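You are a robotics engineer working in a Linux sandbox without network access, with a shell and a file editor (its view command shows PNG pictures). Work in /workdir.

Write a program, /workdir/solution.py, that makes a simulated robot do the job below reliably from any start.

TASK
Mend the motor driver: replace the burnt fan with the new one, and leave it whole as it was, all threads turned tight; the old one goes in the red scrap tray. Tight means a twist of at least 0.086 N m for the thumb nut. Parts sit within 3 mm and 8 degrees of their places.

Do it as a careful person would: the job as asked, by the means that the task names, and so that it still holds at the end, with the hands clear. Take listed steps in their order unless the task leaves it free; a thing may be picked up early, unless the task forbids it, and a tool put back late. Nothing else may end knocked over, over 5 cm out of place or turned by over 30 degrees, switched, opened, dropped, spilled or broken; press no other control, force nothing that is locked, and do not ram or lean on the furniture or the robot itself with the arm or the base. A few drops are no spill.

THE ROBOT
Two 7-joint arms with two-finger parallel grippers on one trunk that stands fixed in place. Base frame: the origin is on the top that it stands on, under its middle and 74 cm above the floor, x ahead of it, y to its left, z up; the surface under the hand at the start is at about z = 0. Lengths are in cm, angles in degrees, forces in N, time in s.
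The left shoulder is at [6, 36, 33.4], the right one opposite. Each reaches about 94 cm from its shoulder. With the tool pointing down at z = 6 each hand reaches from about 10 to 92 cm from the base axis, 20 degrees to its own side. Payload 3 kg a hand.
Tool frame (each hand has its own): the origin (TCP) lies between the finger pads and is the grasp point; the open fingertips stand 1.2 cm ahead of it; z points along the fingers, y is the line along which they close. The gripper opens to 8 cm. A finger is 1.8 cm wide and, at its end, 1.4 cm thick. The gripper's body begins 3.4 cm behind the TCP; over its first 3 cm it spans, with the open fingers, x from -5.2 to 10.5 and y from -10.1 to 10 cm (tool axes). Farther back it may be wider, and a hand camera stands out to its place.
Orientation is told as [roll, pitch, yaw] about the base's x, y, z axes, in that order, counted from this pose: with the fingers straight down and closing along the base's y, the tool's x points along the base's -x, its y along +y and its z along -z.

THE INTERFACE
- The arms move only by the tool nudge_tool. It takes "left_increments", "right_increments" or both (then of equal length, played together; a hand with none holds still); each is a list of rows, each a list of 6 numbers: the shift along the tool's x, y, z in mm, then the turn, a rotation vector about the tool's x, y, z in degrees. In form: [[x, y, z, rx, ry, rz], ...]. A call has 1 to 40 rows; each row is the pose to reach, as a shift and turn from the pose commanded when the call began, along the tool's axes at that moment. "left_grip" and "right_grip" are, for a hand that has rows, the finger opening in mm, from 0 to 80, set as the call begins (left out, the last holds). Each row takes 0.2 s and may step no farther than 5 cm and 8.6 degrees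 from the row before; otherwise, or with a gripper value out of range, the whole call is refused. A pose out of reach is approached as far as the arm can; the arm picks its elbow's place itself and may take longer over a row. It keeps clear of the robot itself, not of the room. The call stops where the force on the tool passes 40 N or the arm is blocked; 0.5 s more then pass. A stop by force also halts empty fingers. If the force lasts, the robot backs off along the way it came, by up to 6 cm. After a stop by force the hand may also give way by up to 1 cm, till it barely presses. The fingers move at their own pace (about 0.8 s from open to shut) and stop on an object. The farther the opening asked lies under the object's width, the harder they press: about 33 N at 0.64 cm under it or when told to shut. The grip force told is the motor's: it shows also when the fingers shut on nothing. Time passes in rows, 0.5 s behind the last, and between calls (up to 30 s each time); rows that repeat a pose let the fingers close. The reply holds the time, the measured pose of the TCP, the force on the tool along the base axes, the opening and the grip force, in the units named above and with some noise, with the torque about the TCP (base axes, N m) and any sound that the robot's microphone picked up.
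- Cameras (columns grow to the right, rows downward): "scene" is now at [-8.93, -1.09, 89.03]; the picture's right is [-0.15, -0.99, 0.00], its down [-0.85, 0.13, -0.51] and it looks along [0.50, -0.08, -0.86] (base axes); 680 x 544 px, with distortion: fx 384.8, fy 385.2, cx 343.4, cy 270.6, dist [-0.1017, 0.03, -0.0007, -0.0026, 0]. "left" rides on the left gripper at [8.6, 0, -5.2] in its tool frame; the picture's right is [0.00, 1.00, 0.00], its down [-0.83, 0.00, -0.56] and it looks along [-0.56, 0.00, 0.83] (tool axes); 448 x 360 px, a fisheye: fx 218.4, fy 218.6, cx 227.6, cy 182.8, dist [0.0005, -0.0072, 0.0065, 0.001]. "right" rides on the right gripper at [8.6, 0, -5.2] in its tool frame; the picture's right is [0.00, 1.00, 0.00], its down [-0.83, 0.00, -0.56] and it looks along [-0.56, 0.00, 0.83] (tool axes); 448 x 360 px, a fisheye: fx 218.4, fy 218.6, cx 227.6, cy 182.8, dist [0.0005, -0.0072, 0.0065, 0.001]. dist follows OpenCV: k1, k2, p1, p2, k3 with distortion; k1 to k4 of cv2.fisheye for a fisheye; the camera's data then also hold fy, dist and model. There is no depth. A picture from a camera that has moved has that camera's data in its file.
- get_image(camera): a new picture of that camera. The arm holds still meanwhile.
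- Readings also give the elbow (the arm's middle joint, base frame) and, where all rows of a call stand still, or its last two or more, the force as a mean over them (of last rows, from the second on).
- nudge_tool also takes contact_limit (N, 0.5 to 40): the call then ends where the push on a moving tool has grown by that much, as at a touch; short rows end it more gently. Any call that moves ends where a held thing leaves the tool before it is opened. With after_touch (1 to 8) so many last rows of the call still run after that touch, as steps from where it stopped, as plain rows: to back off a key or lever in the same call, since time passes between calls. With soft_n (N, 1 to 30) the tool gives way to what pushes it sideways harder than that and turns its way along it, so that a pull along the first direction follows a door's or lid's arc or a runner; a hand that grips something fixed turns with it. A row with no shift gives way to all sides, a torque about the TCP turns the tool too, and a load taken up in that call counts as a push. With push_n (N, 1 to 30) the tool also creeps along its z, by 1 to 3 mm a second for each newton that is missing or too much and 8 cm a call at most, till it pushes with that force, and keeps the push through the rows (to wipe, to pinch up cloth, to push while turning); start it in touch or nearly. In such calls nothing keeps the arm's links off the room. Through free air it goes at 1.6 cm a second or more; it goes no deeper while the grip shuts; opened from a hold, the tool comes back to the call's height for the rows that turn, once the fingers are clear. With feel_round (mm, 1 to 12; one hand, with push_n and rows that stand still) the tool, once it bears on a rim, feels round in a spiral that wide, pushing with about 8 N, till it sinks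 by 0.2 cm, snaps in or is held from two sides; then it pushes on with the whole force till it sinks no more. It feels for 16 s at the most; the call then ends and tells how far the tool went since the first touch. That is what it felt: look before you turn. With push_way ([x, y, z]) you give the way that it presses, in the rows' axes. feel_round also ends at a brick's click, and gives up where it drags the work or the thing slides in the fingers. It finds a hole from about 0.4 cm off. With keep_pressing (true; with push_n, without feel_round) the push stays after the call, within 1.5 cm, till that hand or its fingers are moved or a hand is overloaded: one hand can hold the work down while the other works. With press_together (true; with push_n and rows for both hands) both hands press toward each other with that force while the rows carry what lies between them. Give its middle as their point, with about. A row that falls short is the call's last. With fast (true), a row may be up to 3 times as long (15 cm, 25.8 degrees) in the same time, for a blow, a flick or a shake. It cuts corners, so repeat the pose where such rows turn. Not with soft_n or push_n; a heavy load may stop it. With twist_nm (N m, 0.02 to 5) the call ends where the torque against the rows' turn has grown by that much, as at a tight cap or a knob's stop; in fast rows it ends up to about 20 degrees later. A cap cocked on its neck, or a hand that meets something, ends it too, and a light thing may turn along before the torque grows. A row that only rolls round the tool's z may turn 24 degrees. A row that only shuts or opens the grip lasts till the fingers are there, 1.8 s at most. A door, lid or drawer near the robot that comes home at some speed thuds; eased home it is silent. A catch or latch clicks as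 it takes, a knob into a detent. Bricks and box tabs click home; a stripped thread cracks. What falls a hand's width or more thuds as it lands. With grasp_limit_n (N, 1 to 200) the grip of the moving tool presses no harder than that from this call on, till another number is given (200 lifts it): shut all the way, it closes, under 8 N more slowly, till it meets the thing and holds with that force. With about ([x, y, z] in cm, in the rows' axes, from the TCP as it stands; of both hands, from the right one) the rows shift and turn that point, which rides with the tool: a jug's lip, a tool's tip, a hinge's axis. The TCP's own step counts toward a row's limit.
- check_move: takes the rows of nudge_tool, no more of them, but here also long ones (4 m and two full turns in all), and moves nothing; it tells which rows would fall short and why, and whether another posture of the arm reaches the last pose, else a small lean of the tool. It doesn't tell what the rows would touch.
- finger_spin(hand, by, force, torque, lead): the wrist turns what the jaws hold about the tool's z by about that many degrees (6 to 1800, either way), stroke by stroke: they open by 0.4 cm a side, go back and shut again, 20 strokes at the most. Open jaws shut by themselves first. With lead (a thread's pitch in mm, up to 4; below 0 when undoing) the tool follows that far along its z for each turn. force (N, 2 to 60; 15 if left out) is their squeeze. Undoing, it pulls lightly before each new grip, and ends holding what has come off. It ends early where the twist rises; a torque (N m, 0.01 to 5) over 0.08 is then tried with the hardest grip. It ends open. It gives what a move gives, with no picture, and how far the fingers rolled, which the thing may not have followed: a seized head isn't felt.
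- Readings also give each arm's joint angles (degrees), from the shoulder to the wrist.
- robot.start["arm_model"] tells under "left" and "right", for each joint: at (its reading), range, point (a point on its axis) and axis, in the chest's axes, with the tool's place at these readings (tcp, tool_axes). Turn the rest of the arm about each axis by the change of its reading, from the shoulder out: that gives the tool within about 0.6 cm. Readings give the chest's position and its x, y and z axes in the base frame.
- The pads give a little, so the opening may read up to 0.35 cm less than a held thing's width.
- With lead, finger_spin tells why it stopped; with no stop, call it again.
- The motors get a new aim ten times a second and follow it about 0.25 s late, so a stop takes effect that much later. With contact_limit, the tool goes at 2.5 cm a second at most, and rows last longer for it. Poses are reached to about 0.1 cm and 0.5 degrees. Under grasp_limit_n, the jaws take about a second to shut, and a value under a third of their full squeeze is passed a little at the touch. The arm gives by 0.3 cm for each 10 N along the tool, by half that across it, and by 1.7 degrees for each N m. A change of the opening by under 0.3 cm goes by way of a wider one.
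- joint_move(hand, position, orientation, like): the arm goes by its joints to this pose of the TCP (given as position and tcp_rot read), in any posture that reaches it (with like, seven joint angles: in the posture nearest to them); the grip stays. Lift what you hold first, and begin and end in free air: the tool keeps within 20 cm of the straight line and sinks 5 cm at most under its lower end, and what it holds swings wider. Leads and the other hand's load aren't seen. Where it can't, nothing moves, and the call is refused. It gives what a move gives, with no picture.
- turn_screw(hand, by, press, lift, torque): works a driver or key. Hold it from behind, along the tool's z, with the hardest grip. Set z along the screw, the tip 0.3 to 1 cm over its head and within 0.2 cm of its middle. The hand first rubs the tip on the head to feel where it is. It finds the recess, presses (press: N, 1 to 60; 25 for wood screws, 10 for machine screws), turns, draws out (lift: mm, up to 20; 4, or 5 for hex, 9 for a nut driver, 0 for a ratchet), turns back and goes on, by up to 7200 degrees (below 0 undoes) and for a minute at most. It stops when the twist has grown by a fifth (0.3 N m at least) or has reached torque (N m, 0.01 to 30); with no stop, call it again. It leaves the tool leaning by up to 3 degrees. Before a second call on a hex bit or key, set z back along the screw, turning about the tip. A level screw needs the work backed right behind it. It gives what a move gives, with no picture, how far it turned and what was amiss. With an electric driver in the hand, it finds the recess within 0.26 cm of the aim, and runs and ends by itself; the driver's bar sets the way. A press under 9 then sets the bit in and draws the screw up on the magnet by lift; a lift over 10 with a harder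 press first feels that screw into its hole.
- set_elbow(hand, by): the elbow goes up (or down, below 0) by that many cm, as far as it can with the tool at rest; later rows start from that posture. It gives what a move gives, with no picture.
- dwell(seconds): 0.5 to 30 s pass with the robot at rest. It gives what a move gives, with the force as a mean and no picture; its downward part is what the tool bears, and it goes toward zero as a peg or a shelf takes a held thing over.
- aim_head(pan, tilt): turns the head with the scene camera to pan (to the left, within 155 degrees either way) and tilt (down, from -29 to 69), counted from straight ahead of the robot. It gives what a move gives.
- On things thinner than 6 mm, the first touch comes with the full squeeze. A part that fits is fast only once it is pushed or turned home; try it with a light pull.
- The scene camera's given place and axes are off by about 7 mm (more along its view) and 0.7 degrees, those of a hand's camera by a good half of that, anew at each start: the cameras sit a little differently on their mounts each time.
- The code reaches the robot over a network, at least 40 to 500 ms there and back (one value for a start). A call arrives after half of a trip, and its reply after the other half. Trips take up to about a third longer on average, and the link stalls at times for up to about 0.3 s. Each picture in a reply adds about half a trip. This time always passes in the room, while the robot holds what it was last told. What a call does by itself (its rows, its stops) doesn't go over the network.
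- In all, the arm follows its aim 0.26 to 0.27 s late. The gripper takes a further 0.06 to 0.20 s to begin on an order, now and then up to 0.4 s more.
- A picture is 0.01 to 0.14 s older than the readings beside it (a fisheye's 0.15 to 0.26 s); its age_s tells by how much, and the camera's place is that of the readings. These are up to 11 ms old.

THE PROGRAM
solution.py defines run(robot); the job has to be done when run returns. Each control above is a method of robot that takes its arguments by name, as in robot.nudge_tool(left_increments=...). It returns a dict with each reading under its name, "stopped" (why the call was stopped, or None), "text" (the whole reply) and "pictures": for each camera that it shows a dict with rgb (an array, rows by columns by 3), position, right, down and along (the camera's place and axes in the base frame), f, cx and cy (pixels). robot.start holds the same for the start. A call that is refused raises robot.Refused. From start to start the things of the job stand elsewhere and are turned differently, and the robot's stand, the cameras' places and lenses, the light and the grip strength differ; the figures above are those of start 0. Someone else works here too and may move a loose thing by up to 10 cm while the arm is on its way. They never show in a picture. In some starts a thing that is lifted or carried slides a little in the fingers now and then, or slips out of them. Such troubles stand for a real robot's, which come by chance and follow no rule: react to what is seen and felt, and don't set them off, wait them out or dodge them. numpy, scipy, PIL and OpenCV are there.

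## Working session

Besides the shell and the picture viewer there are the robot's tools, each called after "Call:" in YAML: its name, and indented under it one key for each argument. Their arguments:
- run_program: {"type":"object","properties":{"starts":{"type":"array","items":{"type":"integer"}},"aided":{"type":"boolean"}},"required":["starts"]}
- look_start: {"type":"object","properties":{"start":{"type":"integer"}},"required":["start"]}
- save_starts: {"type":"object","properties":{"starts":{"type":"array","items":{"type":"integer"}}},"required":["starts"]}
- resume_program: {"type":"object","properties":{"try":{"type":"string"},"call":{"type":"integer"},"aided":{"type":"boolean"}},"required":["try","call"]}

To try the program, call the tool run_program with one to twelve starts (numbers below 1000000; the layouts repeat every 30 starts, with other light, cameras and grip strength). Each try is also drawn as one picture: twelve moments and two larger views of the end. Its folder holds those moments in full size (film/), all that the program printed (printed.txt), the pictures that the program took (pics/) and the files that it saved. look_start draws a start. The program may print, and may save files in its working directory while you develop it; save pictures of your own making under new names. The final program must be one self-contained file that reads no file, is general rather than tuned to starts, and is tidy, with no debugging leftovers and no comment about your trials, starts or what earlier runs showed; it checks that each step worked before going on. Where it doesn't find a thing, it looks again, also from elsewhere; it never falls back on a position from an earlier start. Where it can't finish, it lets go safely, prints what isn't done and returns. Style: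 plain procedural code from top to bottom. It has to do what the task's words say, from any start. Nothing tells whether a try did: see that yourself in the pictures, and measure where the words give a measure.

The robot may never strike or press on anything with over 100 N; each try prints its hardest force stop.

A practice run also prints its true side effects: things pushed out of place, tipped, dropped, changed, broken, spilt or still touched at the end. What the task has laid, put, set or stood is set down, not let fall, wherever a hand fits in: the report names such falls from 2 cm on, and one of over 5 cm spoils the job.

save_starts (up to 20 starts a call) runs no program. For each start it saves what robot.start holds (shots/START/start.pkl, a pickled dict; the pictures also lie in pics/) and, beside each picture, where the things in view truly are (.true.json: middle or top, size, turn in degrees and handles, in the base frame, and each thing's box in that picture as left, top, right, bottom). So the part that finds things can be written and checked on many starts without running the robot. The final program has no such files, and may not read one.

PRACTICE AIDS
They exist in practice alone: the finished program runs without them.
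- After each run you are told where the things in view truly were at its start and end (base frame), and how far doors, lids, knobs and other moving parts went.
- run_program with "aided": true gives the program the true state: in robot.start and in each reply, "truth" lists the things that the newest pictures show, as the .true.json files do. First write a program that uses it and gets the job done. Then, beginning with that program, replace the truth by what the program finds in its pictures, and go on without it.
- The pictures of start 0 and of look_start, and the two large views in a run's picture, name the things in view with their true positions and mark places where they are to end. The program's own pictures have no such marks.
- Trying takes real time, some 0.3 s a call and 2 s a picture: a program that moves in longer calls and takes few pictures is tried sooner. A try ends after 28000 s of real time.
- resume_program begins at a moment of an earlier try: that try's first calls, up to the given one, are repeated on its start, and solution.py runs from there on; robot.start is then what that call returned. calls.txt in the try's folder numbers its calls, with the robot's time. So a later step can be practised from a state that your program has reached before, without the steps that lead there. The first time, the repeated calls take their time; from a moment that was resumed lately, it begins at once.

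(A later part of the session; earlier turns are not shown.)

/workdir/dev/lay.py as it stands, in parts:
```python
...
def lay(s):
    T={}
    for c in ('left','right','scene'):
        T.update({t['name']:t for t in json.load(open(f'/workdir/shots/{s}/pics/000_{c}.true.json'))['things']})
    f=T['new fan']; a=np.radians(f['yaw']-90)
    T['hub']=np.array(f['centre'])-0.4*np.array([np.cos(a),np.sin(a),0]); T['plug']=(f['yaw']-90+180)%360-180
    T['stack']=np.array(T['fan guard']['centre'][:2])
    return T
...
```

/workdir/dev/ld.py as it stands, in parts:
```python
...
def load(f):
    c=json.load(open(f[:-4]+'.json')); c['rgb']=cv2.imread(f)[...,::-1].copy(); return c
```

View /workdir/runs/032_start119/film.png

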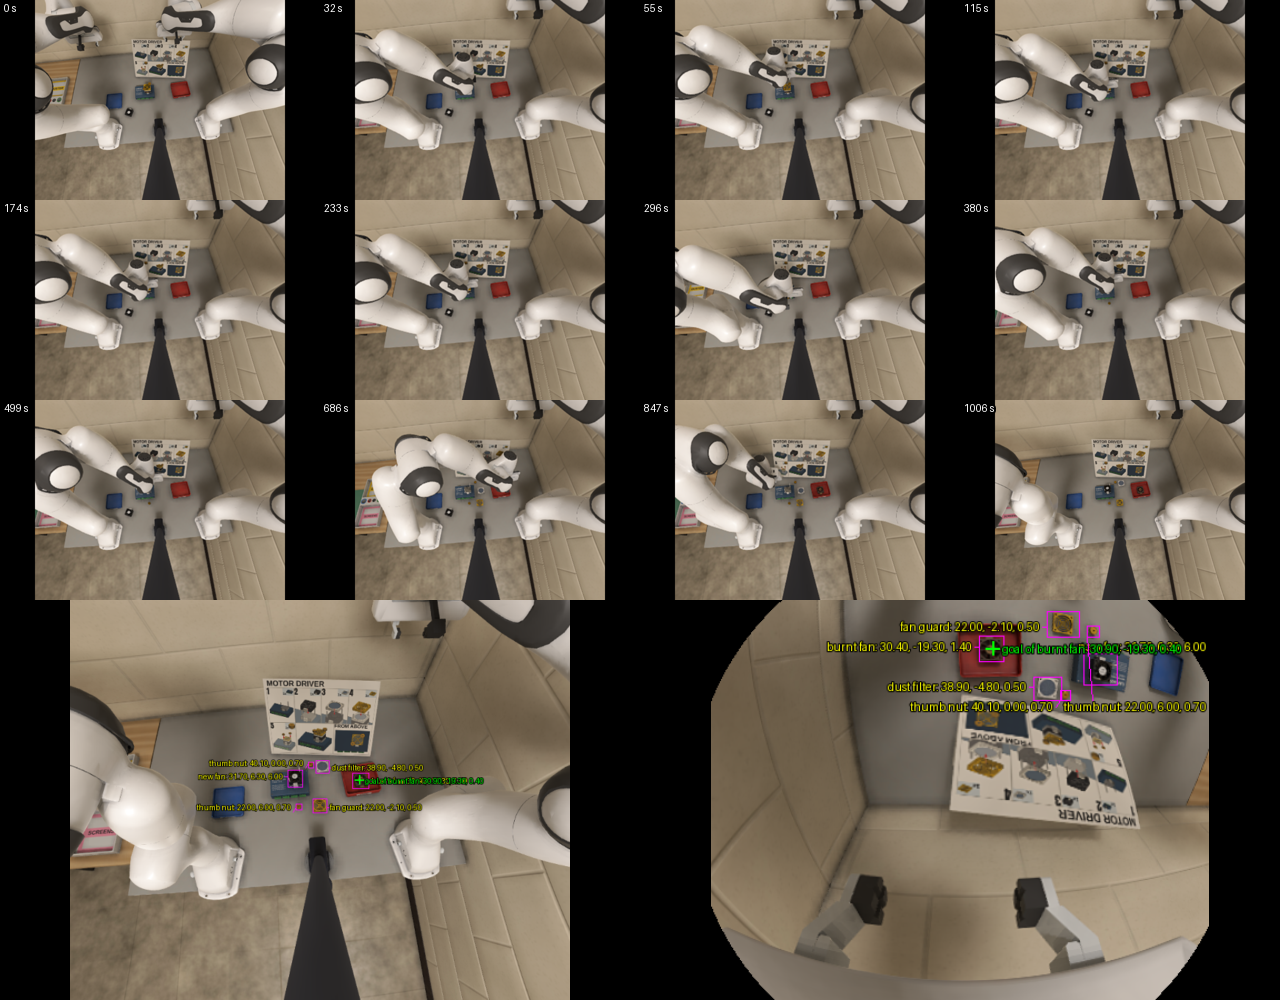

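View /workdir/runs/032_start101/film.png

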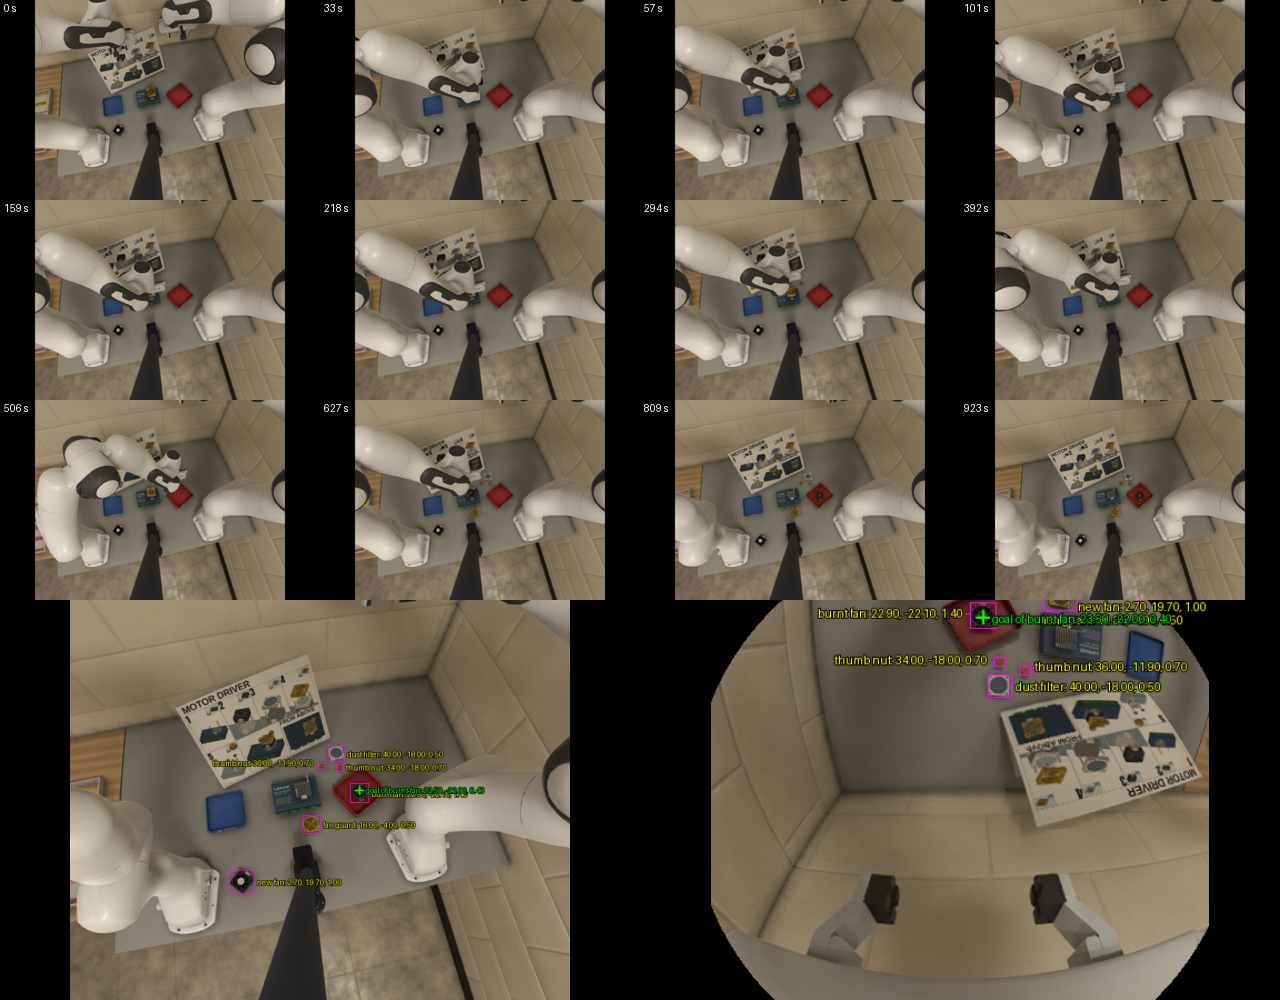

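```bash
cd /workdir && tail -45 runs/032_start101/calls.txt | tr '\n' ';'; echo; tail -40 runs/032_start119/calls.txt | tr '\n' ';'; echo; cat dev/lay.py; cat dev/f3.py | head -30; python3 - <<'EOF'
import sys; sys.path.insert(0,'/workdir/dev')
from lay import lay
for s in range(30): print(s, lay(s))
EOF
```

```text
275 746.0 s nudge_tool;276 751.4 s nudge_tool;277 775.5 s joint_move;278 775.8 s check_move;279 808.9 s joint_move;280 810.2 s dwell;281 810.5 s get_image;282 822.0 s joint_move;283 823.3 s dwell;284 823.6 s get_image;285 825.9 s joint_move;286 827.1 s dwell;287 827.5 s get_image;288 856.1 s joint_move;289 857.9 s nudge_tool;290 859.2 s dwell;291 859.5 s get_image;292 862.4 s check_move;293 867.4 s joint_move;294 868.6 s nudge_tool;295 869.9 s dwell;296 870.1 s get_image;297 872.9 s check_move;298 878.0 s joint_move;299 879.2 s nudge_tool;300 880.5 s dwell;301 880.8 s get_image;302 883.1 s check_move;303 888.2 s joint_move;304 889.4 s nudge_tool;305 890.7 s dwell;306 891.0 s get_image;307 893.6 s check_move;308 898.1 s joint_move;309 899.3 s nudge_tool;310 900.6 s dwell;311 900.9 s get_image;312 903.4 s check_move;313 908.1 s joint_move;314 909.3 s nudge_tool;315 910.6 s dwell;316 910.9 s get_image;317 913.7 s check_move;318 920.7 s joint_move;319 923.2 s joint_move;
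318 901.1 s nudge_tool;319 902.5 s dwell;320 902.9 s get_image;321 904.0 s check_move;322 905.2 s joint_move;323 906.3 s joint_move;324 907.4 s joint_move;325 908.5 s joint_move;326 909.7 s joint_move;327 910.8 s joint_move;328 915.9 s nudge_tool;329 917.3 s dwell;330 917.7 s get_image;331 922.8 s nudge_tool;332 930.4 s joint_move;333 931.8 s dwell;334 932.2 s get_image;335 937.9 s joint_move;336 939.2 s dwell;337 939.6 s get_image;338 943.0 s joint_move;339 944.4 s dwell;340 944.8 s get_image;341 950.4 s joint_move;342 951.7 s dwell;343 952.1 s get_image;344 968.5 s joint_move;345 969.9 s dwell;346 970.3 s get_image;347 975.9 s joint_move;348 977.3 s dwell;349 977.7 s get_image;350 980.9 s joint_move;351 982.3 s dwell;352 982.7 s get_image;353 988.0 s joint_move;354 989.4 s dwell;355 989.8 s get_image;356 1000.9 s joint_move;357 1005.7 s joint_move;
import json,numpy as np,glob
def lay(s):
    T={}
    for c in ('left','right','scene'):
        T.update({t['name']:t for t in json.load(open(f'/workdir/shots/{s}/pics/000_{c}.true.json'))['things']})
    f=T['new fan']; a=np.radians(f['yaw']-90)
    T['hub']=np.array(f['centre'])-0.4*np.array([np.cos(a),np.sin(a),0]); T['plug']=(f['yaw']-90+180)%360-180
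    T['stack']=np.array(T['fan guard']['centre'][:2])
    return T
if __name__=='__main__':
  for s in range(40):
    T=lay(s)
    b=T.get('spares tray',dict(centre=[0,0],yaw=None));c=T['red scrap tray'];l=T['motor driver leaflet']
    h=T['hub'][:2]
    print(s,'stack',T['stack'],T['fan guard']['yaw'],'fan',T['hub'].round(1),'plug',T['plug'],'dL %.0f dR %.0f'%(np.hypot(*(h-[6,36])),np.hypot(*(h-[6,-36]))),'blue',b['centre'][:2],b['yaw'],'red',c['top'][:2],c['yaw'],'leaf',l['centre'][:2],l['yaw'])
from h import *
import h
def show(pic,name,pose,size=240,label=''):
    solid=SOLIDS[name]; half=28 if name in STUDS else 75; sc=size/2/half
    seen=inv(pic['place'])@pose; u=np.clip(pixels(pic,apply(seen,[0,0,HEIGHT[name]/2])),0,[447,359]).astype(int)
    im=cv2.copyMakeBorder(pic['rgb'][...,::-1],200,200,200,200,0); x,y=u+200
    im=cv2.resize(im[y-half:y+half,x-half:x+half],(size,size),interpolation=cv2.INTER_CUBIC)
    rays=inv(seen)[:3,3]-solid[:,:3]; shows=((rays*solid[:,9:12]).sum(1)>0)!=((rays*solid[:,12:]).sum(1)>0)
    for p in pixels(pic,apply(seen,solid[shows,:3])): cv2.circle(im,tuple(((p-u+half+0.5)*sc).astype(int).tolist()),2,(0,0,255),-1)
    if name in FANS:
        for p in pixels(pic,apply(seen,lattice([-3.3],[-0.8,0.8],[0,1.6]))): cv2.circle(im,tuple(((p-u+half+0.5)*sc).astype(int).tolist()),3,(0,255,0),-1)
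    cv2.putText(im,label,(3,14),0,0.45,(0,255,255)); return im
def cases():
    items=pickle.load(open('/tmp/items.pkl','rb')); out={}
    for run,n,p,t in items: out.setdefault((run,p),[]).append((n,t))
    return [(run,p,[n for n,_ in v],v[-1][1]) for (run,p),v in out.items() if v[-1][1]['centre'][2]<10]
if __name__=='__main__':
    ims=[]; rng=np.random.default_rng(1); res={}
    for run,name,ns,t in cases()[int(sys.argv[1]):int(sys.argv[2])]:
        pics=[shot(run,n) for n in ns]; t0=time.time(); lead=pickle.load(open(f'/workdir/runs/{run}/log.pkl','rb'))[ns[0]-1]['lead']
        if len(pics)<2: continue
        h.views_round=lambda r,s: pics
        places.pop(name,None); ok=examine(None,name,np.array(t['centre'])+rng.uniform(-2,2,3),4)
        if not ok: print(run[9:],name,'NOT FOUND'); continue
        pose=places.pop(name); res[run,name]=pose
        c=apply(pose,[-0.4*(name in FANS),0,HEIGHT[name]/2]); tl=tilt_of(pose); e=abs(tl-t['tilt'])
        if name not in (*STUDS,'new fan'): e=min(e,abs(180-tl-t['tilt']))
        bad=norm(c-t['centre'])>0.3 or e>8
        print(run[9:],name,'true',t['tilt'],'got %.0f err %.2f v %.2f from lead %.0f %.0fs'%(tl,norm(c-t['centre']),resting_scores(pics,name,pose[None],0.1)[0],norm((c-lead[:3,3])[:2]),time.time()-t0),'BAD'*int(bad),flush=True)
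        if bad: ims+=[show(p,name,pose,label=f'{run[9:]} {name} t{t["tilt"]} {tl:.0f}') for p in (pics*3)[:3]]
0 {'new fan': {'name': 'new fan', 'centre': [21.9, 11.7, 1.0], 'size': [5.0, 5.8, 2.0], 'yaw': 51.0, 'tilt': 0, 'foot_top_z': [0.0, 2.0], 'box': [254, 342, 284, 372]}, 'dust filter': {'name': 'dust filter', 'centre': [27.1, -3.7, 7.4], 'size': [5.0, 5.0, 0.9], 'yaw': -90.0, 'tilt': 0, 'foot_top_z': [7.0, 7.9], 'box': [320, 306, 343, 327]}, 'fan guard': {'name': 'fan guard', 'centre': [27.1, -3.7, 8.3], 'size': [5.0, 5.0, 0.9], 'yaw': -90.0, 'tilt': 0, 'foot_top_z': [7.9, 8.8], 'box': [319, 303, 343, 326]}, 'thumb nut': {'name': 'thumb nut', 'centre': [29.1, -5.7, 9.5], 'size': [2.0, 2.0, 1.4], 'yaw': -90.0, 'tilt': 0, 'foot_top_z': [8.8, 10.2], 'box': [333, 297, 343, 307]}, 'burnt fan': {'name': 'burnt fan', 'centre': [26.7, -3.7, 6.0], 'size': [5.0, 5.8, 2.0], 'yaw': -90.0, 'tilt': 0, 'foot_top_z': [5.0, 7.0], 'box': [321, 325, 342, 333]}, 'red scrap tray': {'name': 'red scrap tray', 'top': [26.2, -28.9, 0.4], 'size': [13.4, 11.9], 'yaw': -84.0}, 'motor driver leaflet': {'name': 'motor driver leaflet', 'centre': [47.8, -6.3, 13.3], 'size': [42.0, 19.3, 26.5], 'yaw': -92.0, 'tilt': 0, 'foot_top_z': [0.0, 26.5], 'box': [231, 165, 417, 295]}, 'motor driver': {'name': 'motor driver', 'centre': [26.0, -1.2, 4.8], 'size': [15.0, 10.6, 9.6], 'yaw': -90.0, 'tilt': 0, 'foot_top_z': [0.0, 9.6], 'box': [288, 302, 355, 355]}, 'new fan rotor': {'name': 'new fan rotor', 'centre': [21.6, 12.0, 1.0], 'moves': 'turns', 'axis': [0.0, 0.0, 1.0], 'pivot': [21.6, 12.0, 1.0], 'now': -0.0, 'shut_open': [0.0, 360.0], 'box': [260, 347, 278, 365]}, 'spares tray': {'name': 'spares tray', 'centre': [25.6, 25.4, 0.7], 'size': [12.5, 12.5, 1.4], 'yaw': -65.0, 'tilt': 0, 'foot_top_z': [0.0,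 1.4], 'box': [180, 316, 247, 384]}, 'scrap tray': {'name': 'scrap tray', 'centre': [26.2, -28.9, 1.5], 'size': [14.0, 12.5, 3.0], 'yaw': -84.0, 'tilt': 0, 'foot_top_z': [0.0, 3.0], 'box': [398, 285, 468, 345]}, 'hub': array([21.58914162, 11.95172816,  1.        ]), 'plug': -39.0, 'stack': array([27.1, -3.7])}
1 {'new fan': {'name': 'new fan', 'centre': [25.2, 25.3, 1.4], 'size': [5.0, 5.8, 2.0], 'yaw': -159.0, 'tilt': 0, 'foot_top_z': [0.4, 2.4], 'box': [228, 271, 253, 297]}, 'dust filter': {'name': 'dust filter', 'centre': [32.1, 1.3, 7.4], 'size': [5.0, 5.0, 0.9], 'yaw': -90.0, 'tilt': 0, 'foot_top_z': [7.0, 7.9], 'box': [324, 241, 343, 260]}, 'fan guard': {'name': 'fan guard', 'centre': [32.1, 1.3, 8.3], 'size': [5.0, 5.0, 0.9], 'yaw': -90.0, 'tilt': 0, 'foot_top_z': [7.9, 8.8], 'box': [324, 238, 343, 259]}, 'thumb nut': {'name': 'thumb nut', 'centre': [34.1, -0.7, 9.5], 'size': [2.0, 2.0, 1.4], 'yaw': -90.0, 'tilt': 0, 'foot_top_z': [8.8, 10.2], 'box': [338, 234, 346, 244]}, 'burnt fan': {'name': 'burnt fan', 'centre': [31.7, 1.3, 6.0], 'size': [5.0, 5.8, 2.0], 'yaw': -90.0, 'tilt': 0, 'foot_top_z': [5.0, 7.0], 'box': [324, 260, 343, 266]}, 'red scrap tray': {'name': 'red scrap tray', 'top': [28.1, -23.5, 0.4], 'size': [13.4, 11.9], 'yaw': -71.0}, 'motor driver leaflet': {'name': 'motor driver leaflet', 'centre': [60.9, 10.5, 13.3], 'size': [42.0, 19.3, 26.5], 'yaw': -86.0, 'tilt': 0, 'foot_top_z': [0.0, 26.5], 'box': [206, 87, 381, 206]}, 'motor driver': {'name': 'motor driver', 'centre': [31.0, 3.8, 4.8], 'size': [15.0, 10.6, 9.6], 'yaw': -90.0, 'tilt': 0, 'foot_top_z': [0.0, 9.6], 'box': [294, 243, 353, 283]}, 'scrap tray': {'name': 'scrap tray', 'centre': [28.1, -23.5, 1.5], 'size': [14.0, 12.5, 3.0], 'yaw': -71.0, 'tilt': 0, 'foot_top_z': [0.0, 3.0], 'box': [395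, 246, 463, 305]}, 'hub': array([25.34334718, 24.92656783,  1.4       ]), 'plug': 111.0, 'stack': array([32.1,  1.3])}
2 {'new fan': {'name': 'new fan', 'centre': [33.5, 7.7, 1.0], 'size': [5.0, 5.8, 2.0], 'yaw': -178.0, 'tilt': 0, 'foot_top_z': [0.0, 2.0], 'box': [221, 279, 245, 303]}, 'dust filter': {'name': 'dust filter', 'centre': [32.1, -8.7, 7.4], 'size': [5.0, 5.0, 0.9], 'yaw': -90.0, 'tilt': 0, 'foot_top_z': [7.0, 7.9], 'box': [268, 250, 290, 270]}, 'fan guard': {'name': 'fan guard', 'centre': [32.1, -8.7, 8.3], 'size': [5.0, 5.0, 0.9], 'yaw': -90.0, 'tilt': 0, 'foot_top_z': [7.9, 8.8], 'box': [266, 247, 290, 268]}, 'thumb nut': {'name': 'thumb nut', 'centre': [34.1, -10.7, 9.5], 'size': [2.0, 2.0, 1.4], 'yaw': -90.0, 'tilt': 0, 'foot_top_z': [8.8, 10.2], 'box': [276, 242, 284, 250]}, 'burnt fan': {'name': 'burnt fan', 'centre': [31.7, -8.7, 6.0], 'size': [5.0, 5.8, 2.0], 'yaw': -90.0, 'tilt': 0, 'foot_top_z': [5.0, 7.0], 'box': [269, 262, 291, 272]}, 'red scrap tray': {'name': 'red scrap tray', 'top': [32.5, -30.7, 0.4], 'size': [13.4, 11.9], 'yaw': -97.0}, 'motor driver leaflet': {'name': 'motor driver leaflet', 'centre': [56.5, -17.9, 13.3], 'size': [42.0, 19.3, 26.5], 'yaw': -83.0, 'tilt': 0, 'foot_top_z': [0.0, 26.5], 'box': [170, 95, 337, 256]}, 'scrap tray': {'name': 'scrap tray', 'centre': [32.5, -30.7, 1.5], 'size': [14.0, 12.5, 3.0], 'yaw': -97.0, 'tilt': 0, 'foot_top_z': [0.0, 3.0], 'box': [315, 205, 370, 255]}, 'new fan rotor': {'name': 'new fan rotor', 'centre': [33.5, 7.3, 1.0], 'moves': 'turns', 'axis': [0.0, 0.0, 1.0], 'pivot': [33.5, 7.3, 1.0], 'now': -0.0, 'shut_open': [0.0, 360.0], 'box': [226, 284, 240, 297]}, 'spares tray': {'name': 'spares tray', 'centre': [32.1, 20.3, 0.7], 'size': [12.5, 12.5, 1.4], 'yaw': -114.0, 'tilt': 0, 'foot_top_z':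 [0.0, 1.4], 'box': [172, 295, 218, 344]}, 'motor driver': {'name': 'motor driver', 'centre': [31.0, -6.2, 4.8], 'size': [15.0, 10.6, 9.6], 'yaw': -90.0, 'tilt': 0, 'foot_top_z': [0.0, 9.6], 'box': [245, 246, 306, 300]}, 'hub': array([33.5139598 ,  7.30024367,  1.        ]), 'plug': 92.0, 'stack': array([32.1, -8.7])}
3 {'new fan': {'name': 'new fan', 'centre': [39.1, 7.0, 1.0], 'size': [5.0, 5.8, 2.0], 'yaw': -23.0, 'tilt': 0, 'foot_top_z': [0.0, 2.0], 'box': [284, 242, 304, 260]}, 'dust filter': {'name': 'dust filter', 'centre': [27.1, 6.3, 7.4], 'size': [5.0, 5.0, 0.9], 'yaw': -90.0, 'tilt': 0, 'foot_top_z': [7.0, 7.9], 'box': [290, 268, 307, 285]}, 'fan guard': {'name': 'fan guard', 'centre': [27.1, 6.3, 8.3], 'size': [5.0, 5.0, 0.9], 'yaw': -90.0, 'tilt': 0, 'foot_top_z': [7.9, 8.8], 'box': [288, 265, 307, 283]}, 'thumb nut': {'name': 'thumb nut', 'centre': [29.1, 4.3, 9.5], 'size': [2.0, 2.0, 1.4], 'yaw': -90.0, 'tilt': 0, 'foot_top_z': [8.8, 10.2], 'box': [299, 261, 306, 269]}, 'burnt fan': {'name': 'burnt fan', 'centre': [26.7, 6.3, 6.0], 'size': [5.0, 5.8, 2.0], 'yaw': -90.0, 'tilt': 0, 'foot_top_z': [5.0, 7.0], 'box': [290, 270, 308, 288]}, 'red scrap tray': {'name': 'red scrap tray', 'top': [25.3, -13.2, 0.4], 'size': [13.4, 11.9], 'yaw': -122.0}, 'motor driver leaflet': {'name': 'motor driver leaflet', 'centre': [55.9, 4.2, 13.3], 'size': [42.0, 19.3, 26.5], 'yaw': -91.0, 'tilt': 0, 'foot_top_z': [0.0, 26.5], 'box': [210, 135, 358, 242]}, 'hub': array([39.25629245,  7.36820194,  1.        ]), 'plug': -113.0, 'stack': array([27.1,  6.3])}
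4 {'new fan': {'name': 'new fan', 'centre': [31.9, 18.2, 1.0], 'size': [5.0, 5.8, 2.0], 'yaw': -26.0, 'tilt': 0, 'foot_top_z': [0.0, 2.0], 'box': [231, 297, 255, 320]}, 'dust filter': {'name': 'dust filter', 'centre': [22.1, 1.3, 7.4], 'size': [5.0, 5.0, 0.9], 'yaw': -90.0, 'tilt': 0, 'foot_top_z': [7.0, 7.9], 'box': [297, 312, 317, 332]}, 'fan guard': {'name': 'fan guard', 'centre': [22.1, 1.3, 8.3], 'size': [5.0, 5.0, 0.9], 'yaw': -90.0, 'tilt': 0, 'foot_top_z': [7.9, 8.8], 'box': [295, 309, 317, 330]}, 'thumb nut': {'name': 'thumb nut', 'centre': [24.1, -0.7, 9.5], 'size': [2.0, 2.0, 1.4], 'yaw': -90.0, 'tilt': 0, 'foot_top_z': [8.8, 10.2], 'box': [308, 305, 317, 314]}, 'burnt fan': {'name': 'burnt fan', 'centre': [21.7, 1.3, 6.0], 'size': [5.0, 5.8, 2.0], 'yaw': -90.0, 'tilt': 0, 'foot_top_z': [5.0, 7.0], 'box': [299, 318, 318, 336]}, 'red scrap tray': {'name': 'red scrap tray', 'top': [24.4, -20.3, 0.4], 'size': [13.4, 11.9], 'yaw': -74.0}, 'motor driver leaflet': {'name': 'motor driver leaflet', 'centre': [48.5, 1.0, 13.3], 'size': [42.0, 19.3, 26.5], 'yaw': -87.0, 'tilt': 0, 'foot_top_z': [0.0, 26.5], 'box': [197, 174, 369, 294]}, 'new fan rotor': {'name': 'new fan rotor', 'centre': [32.1, 18.6, 1.0], 'moves': 'turns', 'axis': [0.0, 0.0, 1.0], 'pivot': [32.1, 18.6, 1.0], 'now': -0.0, 'shut_open': [0.0, 360.0], 'box': [235, 301, 250, 315]}, 'scrap tray': {'name': 'scrap tray', 'centre': [24.4, -20.3, 1.5], 'size': [14.0, 12.5, 3.0], 'yaw': -74.0, 'tilt': 0, 'foot_top_z': [0.0, 3.0], 'box': [351, 276, 416, 335]}, 'motor driver': {'name': 'motor driver', 'centre': [21.0, 3.8, 4.8], 'size': [15.0, 10.6, 9.6], 'yaw': -90.0, 'tilt': 0, 'foot_top_z': [0.0, 9.6], 'box': [269, 308, 331, 358]}, 'spares tray': {'name': 'spares tray', 'centre': [18.9, 22.9, 0.7], 'size': [12.5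, 12.5, 1.4], 'yaw': -90.0, 'tilt': 0, 'foot_top_z': [0.0, 1.4], 'box': [207, 330, 257, 385]}, 'hub': array([32.07534846, 18.55951762,  1.        ]), 'plug': -116.0, 'stack': array([22.1,  1.3])}
5 {'new fan': {'name': 'new fan', 'centre': [37.1, 23.8, 1.0], 'size': [5.0, 5.8, 2.0], 'yaw': -81.0, 'tilt': 0, 'foot_top_z': [0.0, 2.0], 'box': [217, 338, 236, 359]}, 'dust filter': {'name': 'dust filter', 'centre': [32.1, 6.3, 7.4], 'size': [5.0, 5.0, 0.9], 'yaw': -90.0, 'tilt': 0, 'foot_top_z': [7.0, 7.9], 'box': [270, 336, 288, 353]}, 'fan guard': {'name': 'fan guard', 'centre': [32.1, 6.3, 8.3], 'size': [5.0, 5.0, 0.9], 'yaw': -90.0, 'tilt': 0, 'foot_top_z': [7.9, 8.8], 'box': [269, 333, 287, 352]}, 'thumb nut': {'name': 'thumb nut', 'centre': [34.1, 4.3, 9.5], 'size': [2.0, 2.0, 1.4], 'yaw': -90.0, 'tilt': 0, 'foot_top_z': [8.8, 10.2], 'box': [279, 329, 286, 337]}, 'burnt fan': {'name': 'burnt fan', 'centre': [31.7, 6.3, 6.0], 'size': [5.0, 5.8, 2.0], 'yaw': -90.0, 'tilt': 0, 'foot_top_z': [5.0, 7.0], 'box': [272, 338, 289, 357]}, 'red scrap tray': {'name': 'red scrap tray', 'top': [27.4, -19.7, 0.4], 'size': [13.4, 11.9], 'yaw': -67.0}, 'motor driver leaflet': {'name': 'motor driver leaflet', 'centre': [58.6, 8.8, 13.3], 'size': [42.0, 19.3, 26.5], 'yaw': -100.0, 'tilt': 0, 'foot_top_z': [0.0, 26.5], 'box': [189, 225, 322, 315]}, 'new fan rotor': {'name': 'new fan rotor', 'centre': [37.5, 23.9, 1.0], 'moves': 'turns', 'axis': [0.0, 0.0, 1.0], 'pivot': [37.5, 23.9, 1.0], 'now': -0.0, 'shut_open': [0.0, 360.0], 'box': [219, 342, 233, 354]}, 'scrap tray': {'name': 'scrap tray', 'centre': [27.4, -19.7, 1.5], 'size': [14.0, 12.5, 3.0], 'yaw': -67.0, 'tilt': 0, 'foot_top_z': [0.0, 3.0], 'box': [335, 318, 391, 372]}, 'spares tray': {'name': 'spares tray', 'centre': [25.7, 36.6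, 0.7], 'size': [12.5, 12.5, 1.4], 'yaw': -98.0, 'tilt': 0, 'foot_top_z': [0.0, 1.4], 'box': [160, 370, 211, 418]}, 'motor driver': {'name': 'motor driver', 'centre': [31.0, 8.8, 4.8], 'size': [15.0, 10.6, 9.6], 'yaw': -90.0, 'tilt': 0, 'foot_top_z': [0.0, 9.6], 'box': [248, 333, 300, 377]}, 'hub': array([37.49507534, 23.86257379,  1.        ]), 'plug': -171.0, 'stack': array([32.1,  6.3])}
< truncated lines 54-68 >
...ray([23.68042261, 20.9236068 ,  1.4       ]), 'plug': -162.0, 'stack': array([27.1, -3.7])}
21 {'new fan': {'name': 'new fan', 'centre': [23.6, 23.5, 1.4], 'size': [5.0, 5.8, 2.0], 'yaw': -71.0, 'tilt': 0, 'foot_top_z': [0.4, 2.4], 'box': [257, 261, 279, 285]}, 'dust filter': {'name': 'dust filter', 'centre': [27.1, -3.7, 7.4], 'size': [5.0, 5.0, 0.9], 'yaw': -90.0, 'tilt': 0, 'foot_top_z': [7.0, 7.9], 'box': [361, 254, 381, 273]}, 'fan guard': {'name': 'fan guard', 'centre': [27.1, -3.7, 8.3], 'size': [5.0, 5.0, 0.9], 'yaw': -90.0, 'tilt': 0, 'foot_top_z': [7.9, 8.8], 'box': [361, 250, 383, 271]}, 'thumb nut': {'name': 'thumb nut', 'centre': [29.1, -5.7, 9.5], 'size': [2.0, 2.0, 1.4], 'yaw': -90.0, 'tilt': 0, 'foot_top_z': [8.8, 10.2], 'box': [376, 248, 385, 257]}, 'burnt fan': {'name': 'burnt fan', 'centre': [26.7, -3.7, 6.0], 'size': [5.0, 5.8, 2.0], 'yaw': -90.0, 'tilt': 0, 'foot_top_z': [5.0, 7.0], 'box': [360, 271, 381, 278]}, 'red scrap tray': {'name': 'red scrap tray', 'top': [30.9, -25.5, 0.4], 'size': [13.4, 11.9], 'yaw': -88.0}, 'motor driver leaflet': {'name': 'motor driver leaflet', 'centre': [52.1, -9.1, 13.3], 'size': [42.0, 19.3, 26.5], 'yaw': -84.0, 'tilt': 0, 'foot_top_z': [0.0, 26.5], 'box': [320, 116, 492, 228]}, 'scrap tray': {'name': 'scrap tray', 'centre': [30.9, -25.5, 1.5], 'size': [14.0, 12.5, 3.0], 'yaw': -88.0, 'tilt': 0, 'foot_top_z':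 [0.0, 3.0], 'box': [423, 243, 478, 291]}, 'motor driver': {'name': 'motor driver', 'centre': [26.0, -1.2, 4.8], 'size': [15.0, 10.6, 9.6], 'yaw': -90.0, 'tilt': 0, 'foot_top_z': [0.0, 9.6], 'box': [330, 251, 390, 296]}, 'hub': array([23.97820743, 23.63022726,  1.4       ]), 'plug': -161.0, 'stack': array([27.1, -3.7])}
22 {'new fan': {'name': 'new fan', 'centre': [38.3, 11.6, 1.0], 'size': [5.0, 5.8, 2.0], 'yaw': -127.0, 'tilt': 0, 'foot_top_z': [0.0, 2.0], 'box': [249, 251, 273, 273]}, 'dust filter': {'name': 'dust filter', 'centre': [27.1, 6.3, 7.4], 'size': [5.0, 5.0, 0.9], 'yaw': -90.0, 'tilt': 0, 'foot_top_z': [7.0, 7.9], 'box': [272, 275, 292, 295]}, 'fan guard': {'name': 'fan guard', 'centre': [27.1, 6.3, 8.3], 'size': [5.0, 5.0, 0.9], 'yaw': -90.0, 'tilt': 0, 'foot_top_z': [7.9, 8.8], 'box': [269, 272, 292, 294]}, 'thumb nut': {'name': 'thumb nut', 'centre': [29.1, 4.3, 9.5], 'size': [2.0, 2.0, 1.4], 'yaw': -90.0, 'tilt': 0, 'foot_top_z': [8.8, 10.2], 'box': [282, 268, 290, 276]}, 'burnt fan': {'name': 'burnt fan', 'centre': [26.7, 6.3, 6.0], 'size': [5.0, 5.8, 2.0], 'yaw': -90.0, 'tilt': 0, 'foot_top_z': [5.0, 7.0], 'box': [274, 276, 293, 299]}, 'red scrap tray': {'name': 'red scrap tray', 'top': [31.0, -22.0, 0.4], 'size': [13.4, 11.9], 'yaw': -70.0}, 'motor driver leaflet': {'name': 'motor driver leaflet', 'centre': [56.1, 6.3, 13.3], 'size': [42.0, 19.3, 26.5], 'yaw': -89.0, 'tilt': 0, 'foot_top_z': [0.0, 26.5], 'box': [163, 122, 340, 253]}, 'new fan rotor': {'name': 'new fan rotor', 'centre': [38.6, 11.3, 1.0], 'moves': 'turns', 'axis': [0.0, 0.0, 1.0], 'pivot': [38.6, 11.3, 1.0], 'now': -0.0, 'shut_open': [0.0, 360.0], 'box': [253, 254, 268, 267]}, 'scrap tray': {'name': 'scrap tray', 'centre': [31.0, -22.0, 1.5], 'size': [14.0, 12.5, 3.0], 'yaw': -70.0, 'tilt':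 0, 'foot_top_z': [0.0, 3.0], 'box': [347, 229, 408, 286]}, 'hub': array([38.6194542 , 11.35927399,  1.        ]), 'plug': 143.0, 'stack': array([27.1,  6.3])}
23 {'new fan': {'name': 'new fan', 'centre': [18.1, 13.0, 1.0], 'size': [5.0, 5.8, 2.0], 'yaw': -82.0, 'tilt': 0, 'foot_top_z': [0.0, 2.0], 'box': [290, 322, 309, 345]}, 'dust filter': {'name': 'dust filter', 'centre': [32.1, 1.3, 7.4], 'size': [5.0, 5.0, 0.9], 'yaw': -90.0, 'tilt': 0, 'foot_top_z': [7.0, 7.9], 'box': [330, 275, 346, 290]}, 'fan guard': {'name': 'fan guard', 'centre': [32.1, 1.3, 8.3], 'size': [5.0, 5.0, 0.9], 'yaw': -90.0, 'tilt': 0, 'foot_top_z': [7.9, 8.8], 'box': [330, 273, 346, 289]}, 'thumb nut': {'name': 'thumb nut', 'centre': [34.1, -0.7, 9.5], 'size': [2.0, 2.0, 1.4], 'yaw': -90.0, 'tilt': 0, 'foot_top_z': [8.8, 10.2], 'box': [341, 269, 348, 277]}, 'burnt fan': {'name': 'burnt fan', 'centre': [31.7, 1.3, 6.0], 'size': [5.0, 5.8, 2.0], 'yaw': -90.0, 'tilt': 0, 'foot_top_z': [5.0, 7.0], 'box': [330, 290, 346, 296]}, 'red scrap tray': {'name': 'red scrap tray', 'top': [30.7, -18.5, 0.4], 'size': [13.4, 11.9], 'yaw': -56.0}, 'motor driver leaflet': {'name': 'motor driver leaflet', 'centre': [54.4, -9.4, 13.3], 'size': [42.0, 19.3, 26.5], 'yaw': -91.0, 'tilt': 0, 'foot_top_z': [0.0, 26.5], 'box': [303, 169, 444, 260]}, 'spares tray': {'name': 'spares tray', 'centre': [31.0, 31.7, 0.7], 'size': [12.5, 12.5, 1.4], 'yaw': -99.0, 'tilt': 0, 'foot_top_z': [0.0, 1.4], 'box': [220, 276, 268, 316]}, 'hub': array([18.49610723, 13.05566924,  1.        ]), 'plug': -172.0, 'stack': array([32.1,  1.3])}
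24 {'new fan': {'name': 'new fan', 'centre': [13.4, 17.4, 1.0], 'size': [5.0, 5.8, 2.0], 'yaw': -89.0, 'tilt': 0, 'foot_top_z': [0.0, 2.0], 'box': [225, 302, 250, 328]}, 'dust filter': {'name': 'dust filter', 'centre': [27.1, 6.3, 7.4], 'size': [5.0, 5.0, 0.9], 'yaw': -90.0, 'tilt': 0, 'foot_top_z': [7.0, 7.9], 'box': [257, 238, 278, 258]}, 'fan guard': {'name': 'fan guard', 'centre': [27.1, 6.3, 8.3], 'size': [5.0, 5.0, 0.9], 'yaw': -90.0, 'tilt': 0, 'foot_top_z': [7.9, 8.8], 'box': [254, 235, 278, 257]}, 'thumb nut': {'name': 'thumb nut', 'centre': [29.1, 4.3, 9.5], 'size': [2.0, 2.0, 1.4], 'yaw': -90.0, 'tilt': 0, 'foot_top_z': [8.8, 10.2], 'box': [267, 229, 276, 238]}, 'burnt fan': {'name': 'burnt fan', 'centre': [26.7, 6.3, 6.0], 'size': [5.0, 5.8, 2.0], 'yaw': -90.0, 'tilt': 0, 'foot_top_z': [5.0, 7.0], 'box': [259, 239, 280, 263]}, 'red scrap tray': {'name': 'red scrap tray', 'top': [30.1, -21.8, 0.4], 'size': [13.4, 11.9], 'yaw': -87.0}, 'motor driver leaflet': {'name': 'motor driver leaflet', 'centre': [53.8, 11.1, 13.3], 'size': [42.0, 19.3, 26.5], 'yaw': -82.0, 'tilt': 0, 'foot_top_z': [0.0, 26.5], 'box': [115, 72, 317, 232]}, 'scrap tray': {'name': 'scrap tray', 'centre': [30.1, -21.8, 1.5], 'size': [14.0, 12.5, 3.0], 'yaw': -87.0, 'tilt': 0, 'foot_top_z': [0.0, 3.0], 'box': [340, 195, 401, 249]}, 'spares tray': {'name': 'spares tray', 'centre': [24.4, 31.0, 0.7], 'size': [12.5, 12.5, 1.4], 'yaw': -85.0, 'tilt': 0, 'foot_top_z': [0.0, 1.4], 'box': [153, 261, 208, 318]}, 'hub': array([13.79993908, 17.40698096,  1.        ]), 'plug': -179.0, 'stack': array([27.1,  6.3])}
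25 {'new fan': {'name': 'new fan', 'centre': [35.9, 12.4, 1.0], 'size': [5.0, 5.8, 2.0], 'yaw': 93.0, 'tilt': 0, 'foot_top_z': [0.0, 2.0], 'box': [323, 279, 341, 299]}, 'dust filter': {'name': 'dust filter', 'centre': [32.1, -3.7, 7.4], 'size': [5.0, 5.0, 0.9], 'yaw': -90.0, 'tilt': 0, 'foot_top_z': [7.0, 7.9], 'box': [376, 288, 395, 307]}, 'fan guard': {'name': 'fan guard', 'centre': [32.1, -3.7, 8.3], 'size': [5.0, 5.0, 0.9], 'yaw': -90.0, 'tilt': 0, 'foot_top_z': [7.9, 8.8], 'box': [377, 286, 397, 305]}, 'thumb nut': {'name': 'thumb nut', 'centre': [34.1, -5.7, 9.5], 'size': [2.0, 2.0, 1.4], 'yaw': -90.0, 'tilt': 0, 'foot_top_z': [8.8, 10.2], 'box': [392, 284, 400, 292]}, 'burnt fan': {'name': 'burnt fan', 'centre': [31.7, -3.7, 6.0], 'size': [5.0, 5.8, 2.0], 'yaw': -90.0, 'tilt': 0, 'foot_top_z': [5.0, 7.0], 'box': [376, 293, 395, 312]}, 'red scrap tray': {'name': 'red scrap tray', 'top': [28.9, -24.7, 0.4], 'size': [13.4, 11.9], 'yaw': -72.0}, 'motor driver leaflet': {'name': 'motor driver leaflet', 'centre': [54.5, 2.1, 13.3], 'size': [42.0, 19.3, 26.5], 'yaw': -80.0, 'tilt': 0, 'foot_top_z': [0.0, 26.5], 'box': [299, 168, 455, 270]}, 'scrap tray': {'name': 'scrap tray', 'centre': [28.9, -24.7, 1.5], 'size': [14.0, 12.5, 3.0], 'yaw': -72.0, 'tilt': 0, 'foot_top_z': [0.0, 3.0], 'box': [427, 300, 489, 352]}, 'motor driver': {'name': 'motor driver', 'centre': [31.0, -1.2, 4.8], 'size': [15.0, 10.6, 9.6], 'yaw': -90.0, 'tilt': 0, 'foot_top_z': [0.0, 9.6], 'box': [348, 286, 404, 329]}, 'new fan rotor': {'name': 'new fan rotor', 'centre': [35.5, 12.4, 1.0], 'moves': 'turns', 'axis': [0.0, 0.0, 1.0], 'pivot': [35.5, 12.4, 1.0], 'now': 0.0, 'shut_open': [0.0, 360.0], 'box': [325, 282, 339, 295]}, 'hub': array([35.50054819, 12.37906562,  1.        ]), 'plug': 3.0, 'stack':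 array([32.1, -3.7])}
26 {'new fan': {'name': 'new fan', 'centre': [31.7, 29.7, 1.4], 'size': [5.0, 5.8, 2.0], 'yaw': -163.0, 'tilt': 0, 'foot_top_z': [0.4, 2.4], 'box': [217, 291, 237, 311]}, 'dust filter': {'name': 'dust filter', 'centre': [32.1, 1.3, 7.4], 'size': [5.0, 5.0, 0.9], 'yaw': -90.0, 'tilt': 0, 'foot_top_z': [7.0, 7.9], 'box': [302, 273, 318, 289]}, 'fan guard': {'name': 'fan guard', 'centre': [32.1, 1.3, 8.3], 'size': [5.0, 5.0, 0.9], 'yaw': -90.0, 'tilt': 0, 'foot_top_z': [7.9, 8.8], 'box': [300, 271, 318, 287]}, 'thumb nut': {'name': 'thumb nut', 'centre': [34.1, -0.7, 9.5], 'size': [2.0, 2.0, 1.4], 'yaw': -90.0, 'tilt': 0, 'foot_top_z': [8.8, 10.2], 'box': [311, 267, 318, 274]}, 'burnt fan': {'name': 'burnt fan', 'centre': [31.7, 1.3, 6.0], 'size': [5.0, 5.8, 2.0], 'yaw': -90.0, 'tilt': 0, 'foot_top_z': [5.0, 7.0], 'box': [302, 281, 319, 293]}, 'red scrap tray': {'name': 'red scrap tray', 'top': [28.2, -23.9, 0.4], 'size': [13.4, 11.9], 'yaw': -95.0}, 'motor driver leaflet': {'name': 'motor driver leaflet', 'centre': [52.6, 8.7, 13.3], 'size': [42.0, 19.3, 26.5], 'yaw': -85.0, 'tilt': 0, 'foot_top_z': [0.0, 26.5], 'box': [198, 168, 346, 277]}, 'hub': array([31.81694868, 29.3174781 ,  1.4       ]), 'plug': 107.0, 'stack': array([32.1,  1.3])}
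27 {'new fan': {'name': 'new fan', 'centre': [42.9, 10.9, 1.0], 'size': [5.0, 5.8, 2.0], 'yaw': -173.0, 'tilt': 0, 'foot_top_z': [0.0, 2.0], 'box': [263, 266, 282, 286]}, 'dust filter': {'name': 'dust filter', 'centre': [32.1, -8.7, 7.4], 'size': [5.0, 5.0, 0.9], 'yaw': -90.0, 'tilt': 0, 'foot_top_z': [7.0, 7.9], 'box': [327, 276, 346, 293]}, 'fan guard': {'name': 'fan guard', 'centre': [32.1, -8.7, 8.3], 'size': [5.0, 5.0, 0.9], 'yaw': -90.0, 'tilt': 0, 'foot_top_z': [7.9, 8.8], 'box': [327, 273, 346, 291]}, 'thumb nut': {'name': 'thumb nut', 'centre': [34.1, -10.7, 9.5], 'size': [2.0, 2.0, 1.4], 'yaw': -90.0, 'tilt': 0, 'foot_top_z': [8.8, 10.2], 'box': [338, 268, 345, 276]}, 'burnt fan': {'name': 'burnt fan', 'centre': [31.7, -8.7, 6.0], 'size': [5.0, 5.8, 2.0], 'yaw': -90.0, 'tilt': 0, 'foot_top_z': [5.0, 7.0], 'box': [327, 283, 346, 296]}, 'red scrap tray': {'name': 'red scrap tray', 'top': [36.1, -35.5, 0.4], 'size': [13.4, 11.9], 'yaw': -119.0}, 'motor driver leaflet': {'name': 'motor driver leaflet', 'centre': [61.1, -12.5, 13.3], 'size': [42.0, 19.3, 26.5], 'yaw': -87.0, 'tilt': 0, 'foot_top_z': [0.0, 26.5], 'box': [251, 144, 393, 257]}, 'scrap tray': {'name': 'scrap tray', 'centre': [36.1, -35.5, 1.5], 'size': [14.0, 12.5, 3.0], 'yaw': -119.0, 'tilt': 0, 'foot_top_z': [0.0, 3.0], 'box': [389, 242, 436, 285]}, 'new fan rotor': {'name': 'new fan rotor', 'centre': [43.0, 10.5, 1.0], 'moves': 'turns', 'axis': [0.0, 0.0, 1.0], 'pivot': [43.0, 10.5, 1.0], 'now': -0.0, 'shut_open': [0.0, 360.0], 'box': [266, 270, 280, 280]}, 'motor driver': {'name': 'motor driver', 'centre': [31.0, -6.2, 4.8], 'size': [15.0, 10.6, 9.6], 'yaw': -90.0, 'tilt': 0, 'foot_top_z': [0.0, 9.6], 'box': [304, 274, 357, 317]}, 'hub': array([42.94874774, 10.50298154,  1.        ]), 'plug': 97.0,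 'stack': array([32.1, -8.7])}
28 {'new fan': {'name': 'new fan', 'centre': [20.8, 23.5, 1.0], 'size': [5.0, 5.8, 2.0], 'yaw': -105.0, 'tilt': 0, 'foot_top_z': [0.0, 2.0], 'box': [229, 332, 251, 354]}, 'dust filter': {'name': 'dust filter', 'centre': [27.1, 6.3, 7.4], 'size': [5.0, 5.0, 0.9], 'yaw': -90.0, 'tilt': 0, 'foot_top_z': [7.0, 7.9], 'box': [285, 299, 303, 317]}, 'fan guard': {'name': 'fan guard', 'centre': [27.1, 6.3, 8.3], 'size': [5.0, 5.0, 0.9], 'yaw': -90.0, 'tilt': 0, 'foot_top_z': [7.9, 8.8], 'box': [284, 297, 303, 316]}, 'thumb nut': {'name': 'thumb nut', 'centre': [29.1, 4.3, 9.5], 'size': [2.0, 2.0, 1.4], 'yaw': -90.0, 'tilt': 0, 'foot_top_z': [8.8, 10.2], 'box': [295, 293, 303, 301]}, 'burnt fan': {'name': 'burnt fan', 'centre': [26.7, 6.3, 6.0], 'size': [5.0, 5.8, 2.0], 'yaw': -90.0, 'tilt': 0, 'foot_top_z': [5.0, 7.0], 'box': [286, 305, 304, 322]}, 'red scrap tray': {'name': 'red scrap tray', 'top': [24.8, -23.0, 0.4], 'size': [13.4, 11.9], 'yaw': -94.0}, 'motor driver leaflet': {'name': 'motor driver leaflet', 'centre': [51.5, 8.6, 13.3], 'size': [42.0, 19.3, 26.5], 'yaw': -72.0, 'tilt': 0, 'foot_top_z': [0.0, 26.5], 'box': [189, 163, 351, 299]}, 'hub': array([21.18637033, 23.39647238,  1.        ]), 'plug': 165.0, 'stack': array([27.1,  6.3])}
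29 {'new fan': {'name': 'new fan', 'centre': [16.4, 21.4, 1.0], 'size': [5.0, 5.8, 2.0], 'yaw': 68.0, 'tilt': 0, 'foot_top_z': [0.0, 2.0], 'box': [231, 320, 257, 346]}, 'dust filter': {'name': 'dust filter', 'centre': [32.1, 6.3, 7.4], 'size': [5.0, 5.0, 0.9], 'yaw': -90.0, 'tilt': 0, 'foot_top_z': [7.0, 7.9], 'box': [288, 251, 308, 270]}, 'fan guard': {'name': 'fan guard', 'centre': [32.1, 6.3, 8.3], 'size': [5.0, 5.0, 0.9], 'yaw': -90.0, 'tilt': 0, 'foot_top_z': [7.9, 8.8], 'box': [286, 248, 307, 269]}, 'thumb nut': {'name': 'thumb nut', 'centre': [34.1, 4.3, 9.5], 'size': [2.0, 2.0, 1.4], 'yaw': -90.0, 'tilt': 0, 'foot_top_z': [8.8, 10.2], 'box': [299, 244, 308, 252]}, 'burnt fan': {'name': 'burnt fan', 'centre': [31.7, 6.3, 6.0], 'size': [5.0, 5.8, 2.0], 'yaw': -90.0, 'tilt': 0, 'foot_top_z': [5.0, 7.0], 'box': [288, 252, 308, 275]}, 'red scrap tray': {'name': 'red scrap tray', 'top': [30.9, -19.3, 0.4], 'size': [13.4, 11.9], 'yaw': -86.0}, 'motor driver leaflet': {'name': 'motor driver leaflet', 'centre': [54.1, -5.9, 13.3], 'size': [42.0, 19.3, 26.5], 'yaw': -97.0, 'tilt': 0, 'foot_top_z': [0.0, 26.5], 'box': [247, 121, 418, 230]}, 'scrap tray': {'name': 'scrap tray', 'centre': [30.9, -19.3, 1.5], 'size': [14.0, 12.5, 3.0], 'yaw': -86.0, 'tilt': 0, 'foot_top_z': [0.0, 3.0], 'box': [364, 237, 424, 289]}, 'motor driver': {'name': 'motor driver', 'centre': [31.0, 8.8, 4.8], 'size': [15.0, 10.6, 9.6], 'yaw': -90.0, 'tilt': 0, 'foot_top_z': [0.0, 9.6], 'box': [261, 251, 320, 295]}, 'hub': array([16.02912646, 21.54984264,  1.        ]), 'plug': -22.0, 'stack': array([32.1,  6.3])}
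```

```bash
cd /workdir/dev && cat > mv.py <<'EOF'
"""parts that changed place on the table between two pictures while no hand held them"""
import pickle,glob,numpy as np
for f in sorted(glob.glob('/workdir/runs/02[0-9]_*/log.pkl')):
    try: L=pickle.load(open(f,'rb'))
    except Exception: continue
    last={}
    for n,e in enumerate(L):
        if e['held']: last.pop({'new fan':'new fan','filter':'dust filter','guard':'fan guard','burnt fan':'burnt fan'}.get(e['held'].get('name'),''),None)
        for t in e['truth'] or []:
            k=t['name']
            if k in ('new fan','dust filter','fan guard','burnt fan','spares tray','scrap tray','motor driver','motor driver leaflet') and 'centre' in t:
                c=np.array(t['centre'])
                if k in last and np.linalg.norm(c-last[k][0])>1.2 and c[2]<14 and abs(c[2]-last[k][0][2])<0.6 and (c[2]<1.6 or 'fan' not in k and 'filter' not in k) and np.linalg.norm(c-last[k][0])<11:
                    print(f.split('/')[3],n,k,last[k][0],last[k][1],'->',c,t['yaw'],'d %.1f'%np.linalg.norm(c-last[k][0]))
                last[k]=(c,t['yaw'])
EOF
python3 mv.py | cut -c1-130 | tail -40
```

```text
023_start6 40 new fan [ 38.  -28.4   1. ] 0.0 -> [ 31.2 -34.8   1. ] -9.0 d 9.3
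023_start8 35 new fan [12.1 23.3  1. ] -167.0 -> [ 3.4 22.6  1. ] -161.0 d 8.7
024_start19 40 new fan [33.3 23.3  1. ] 163.0 -> [33.9 25.5  1. ] 173.0 d 2.3
024_start20 27 fan guard [14.7 -8.1  0.5] -64.0 -> [12.7 -8.8  0.5] -93.0 d 2.1
024_start22 34 new fan [38.3 11.6  1. ] -127.0 -> [35.2 14.4  1. ] -42.0 d 4.2
024_start23 34 new fan [18.1 13.   1. ] -82.0 -> [ 8.6 15.1  1. ] -85.0 d 9.7
025_start12 36 dust filter [ 16.  -10.    0.5] -90.0 -> [ 9.6 -6.   0.5] -90.0 d 7.5
025_start19 25 motor driver leaflet [52.  -6.  13.3] -89.0 -> [54.8 -4.5 13.3] -97.0 d 3.2
028_start18 149 burnt fan [ 19.9 -13.7   1. ] 180.0 -> [ 20.1 -15.4   1. ] -141.0 d 1.7
```

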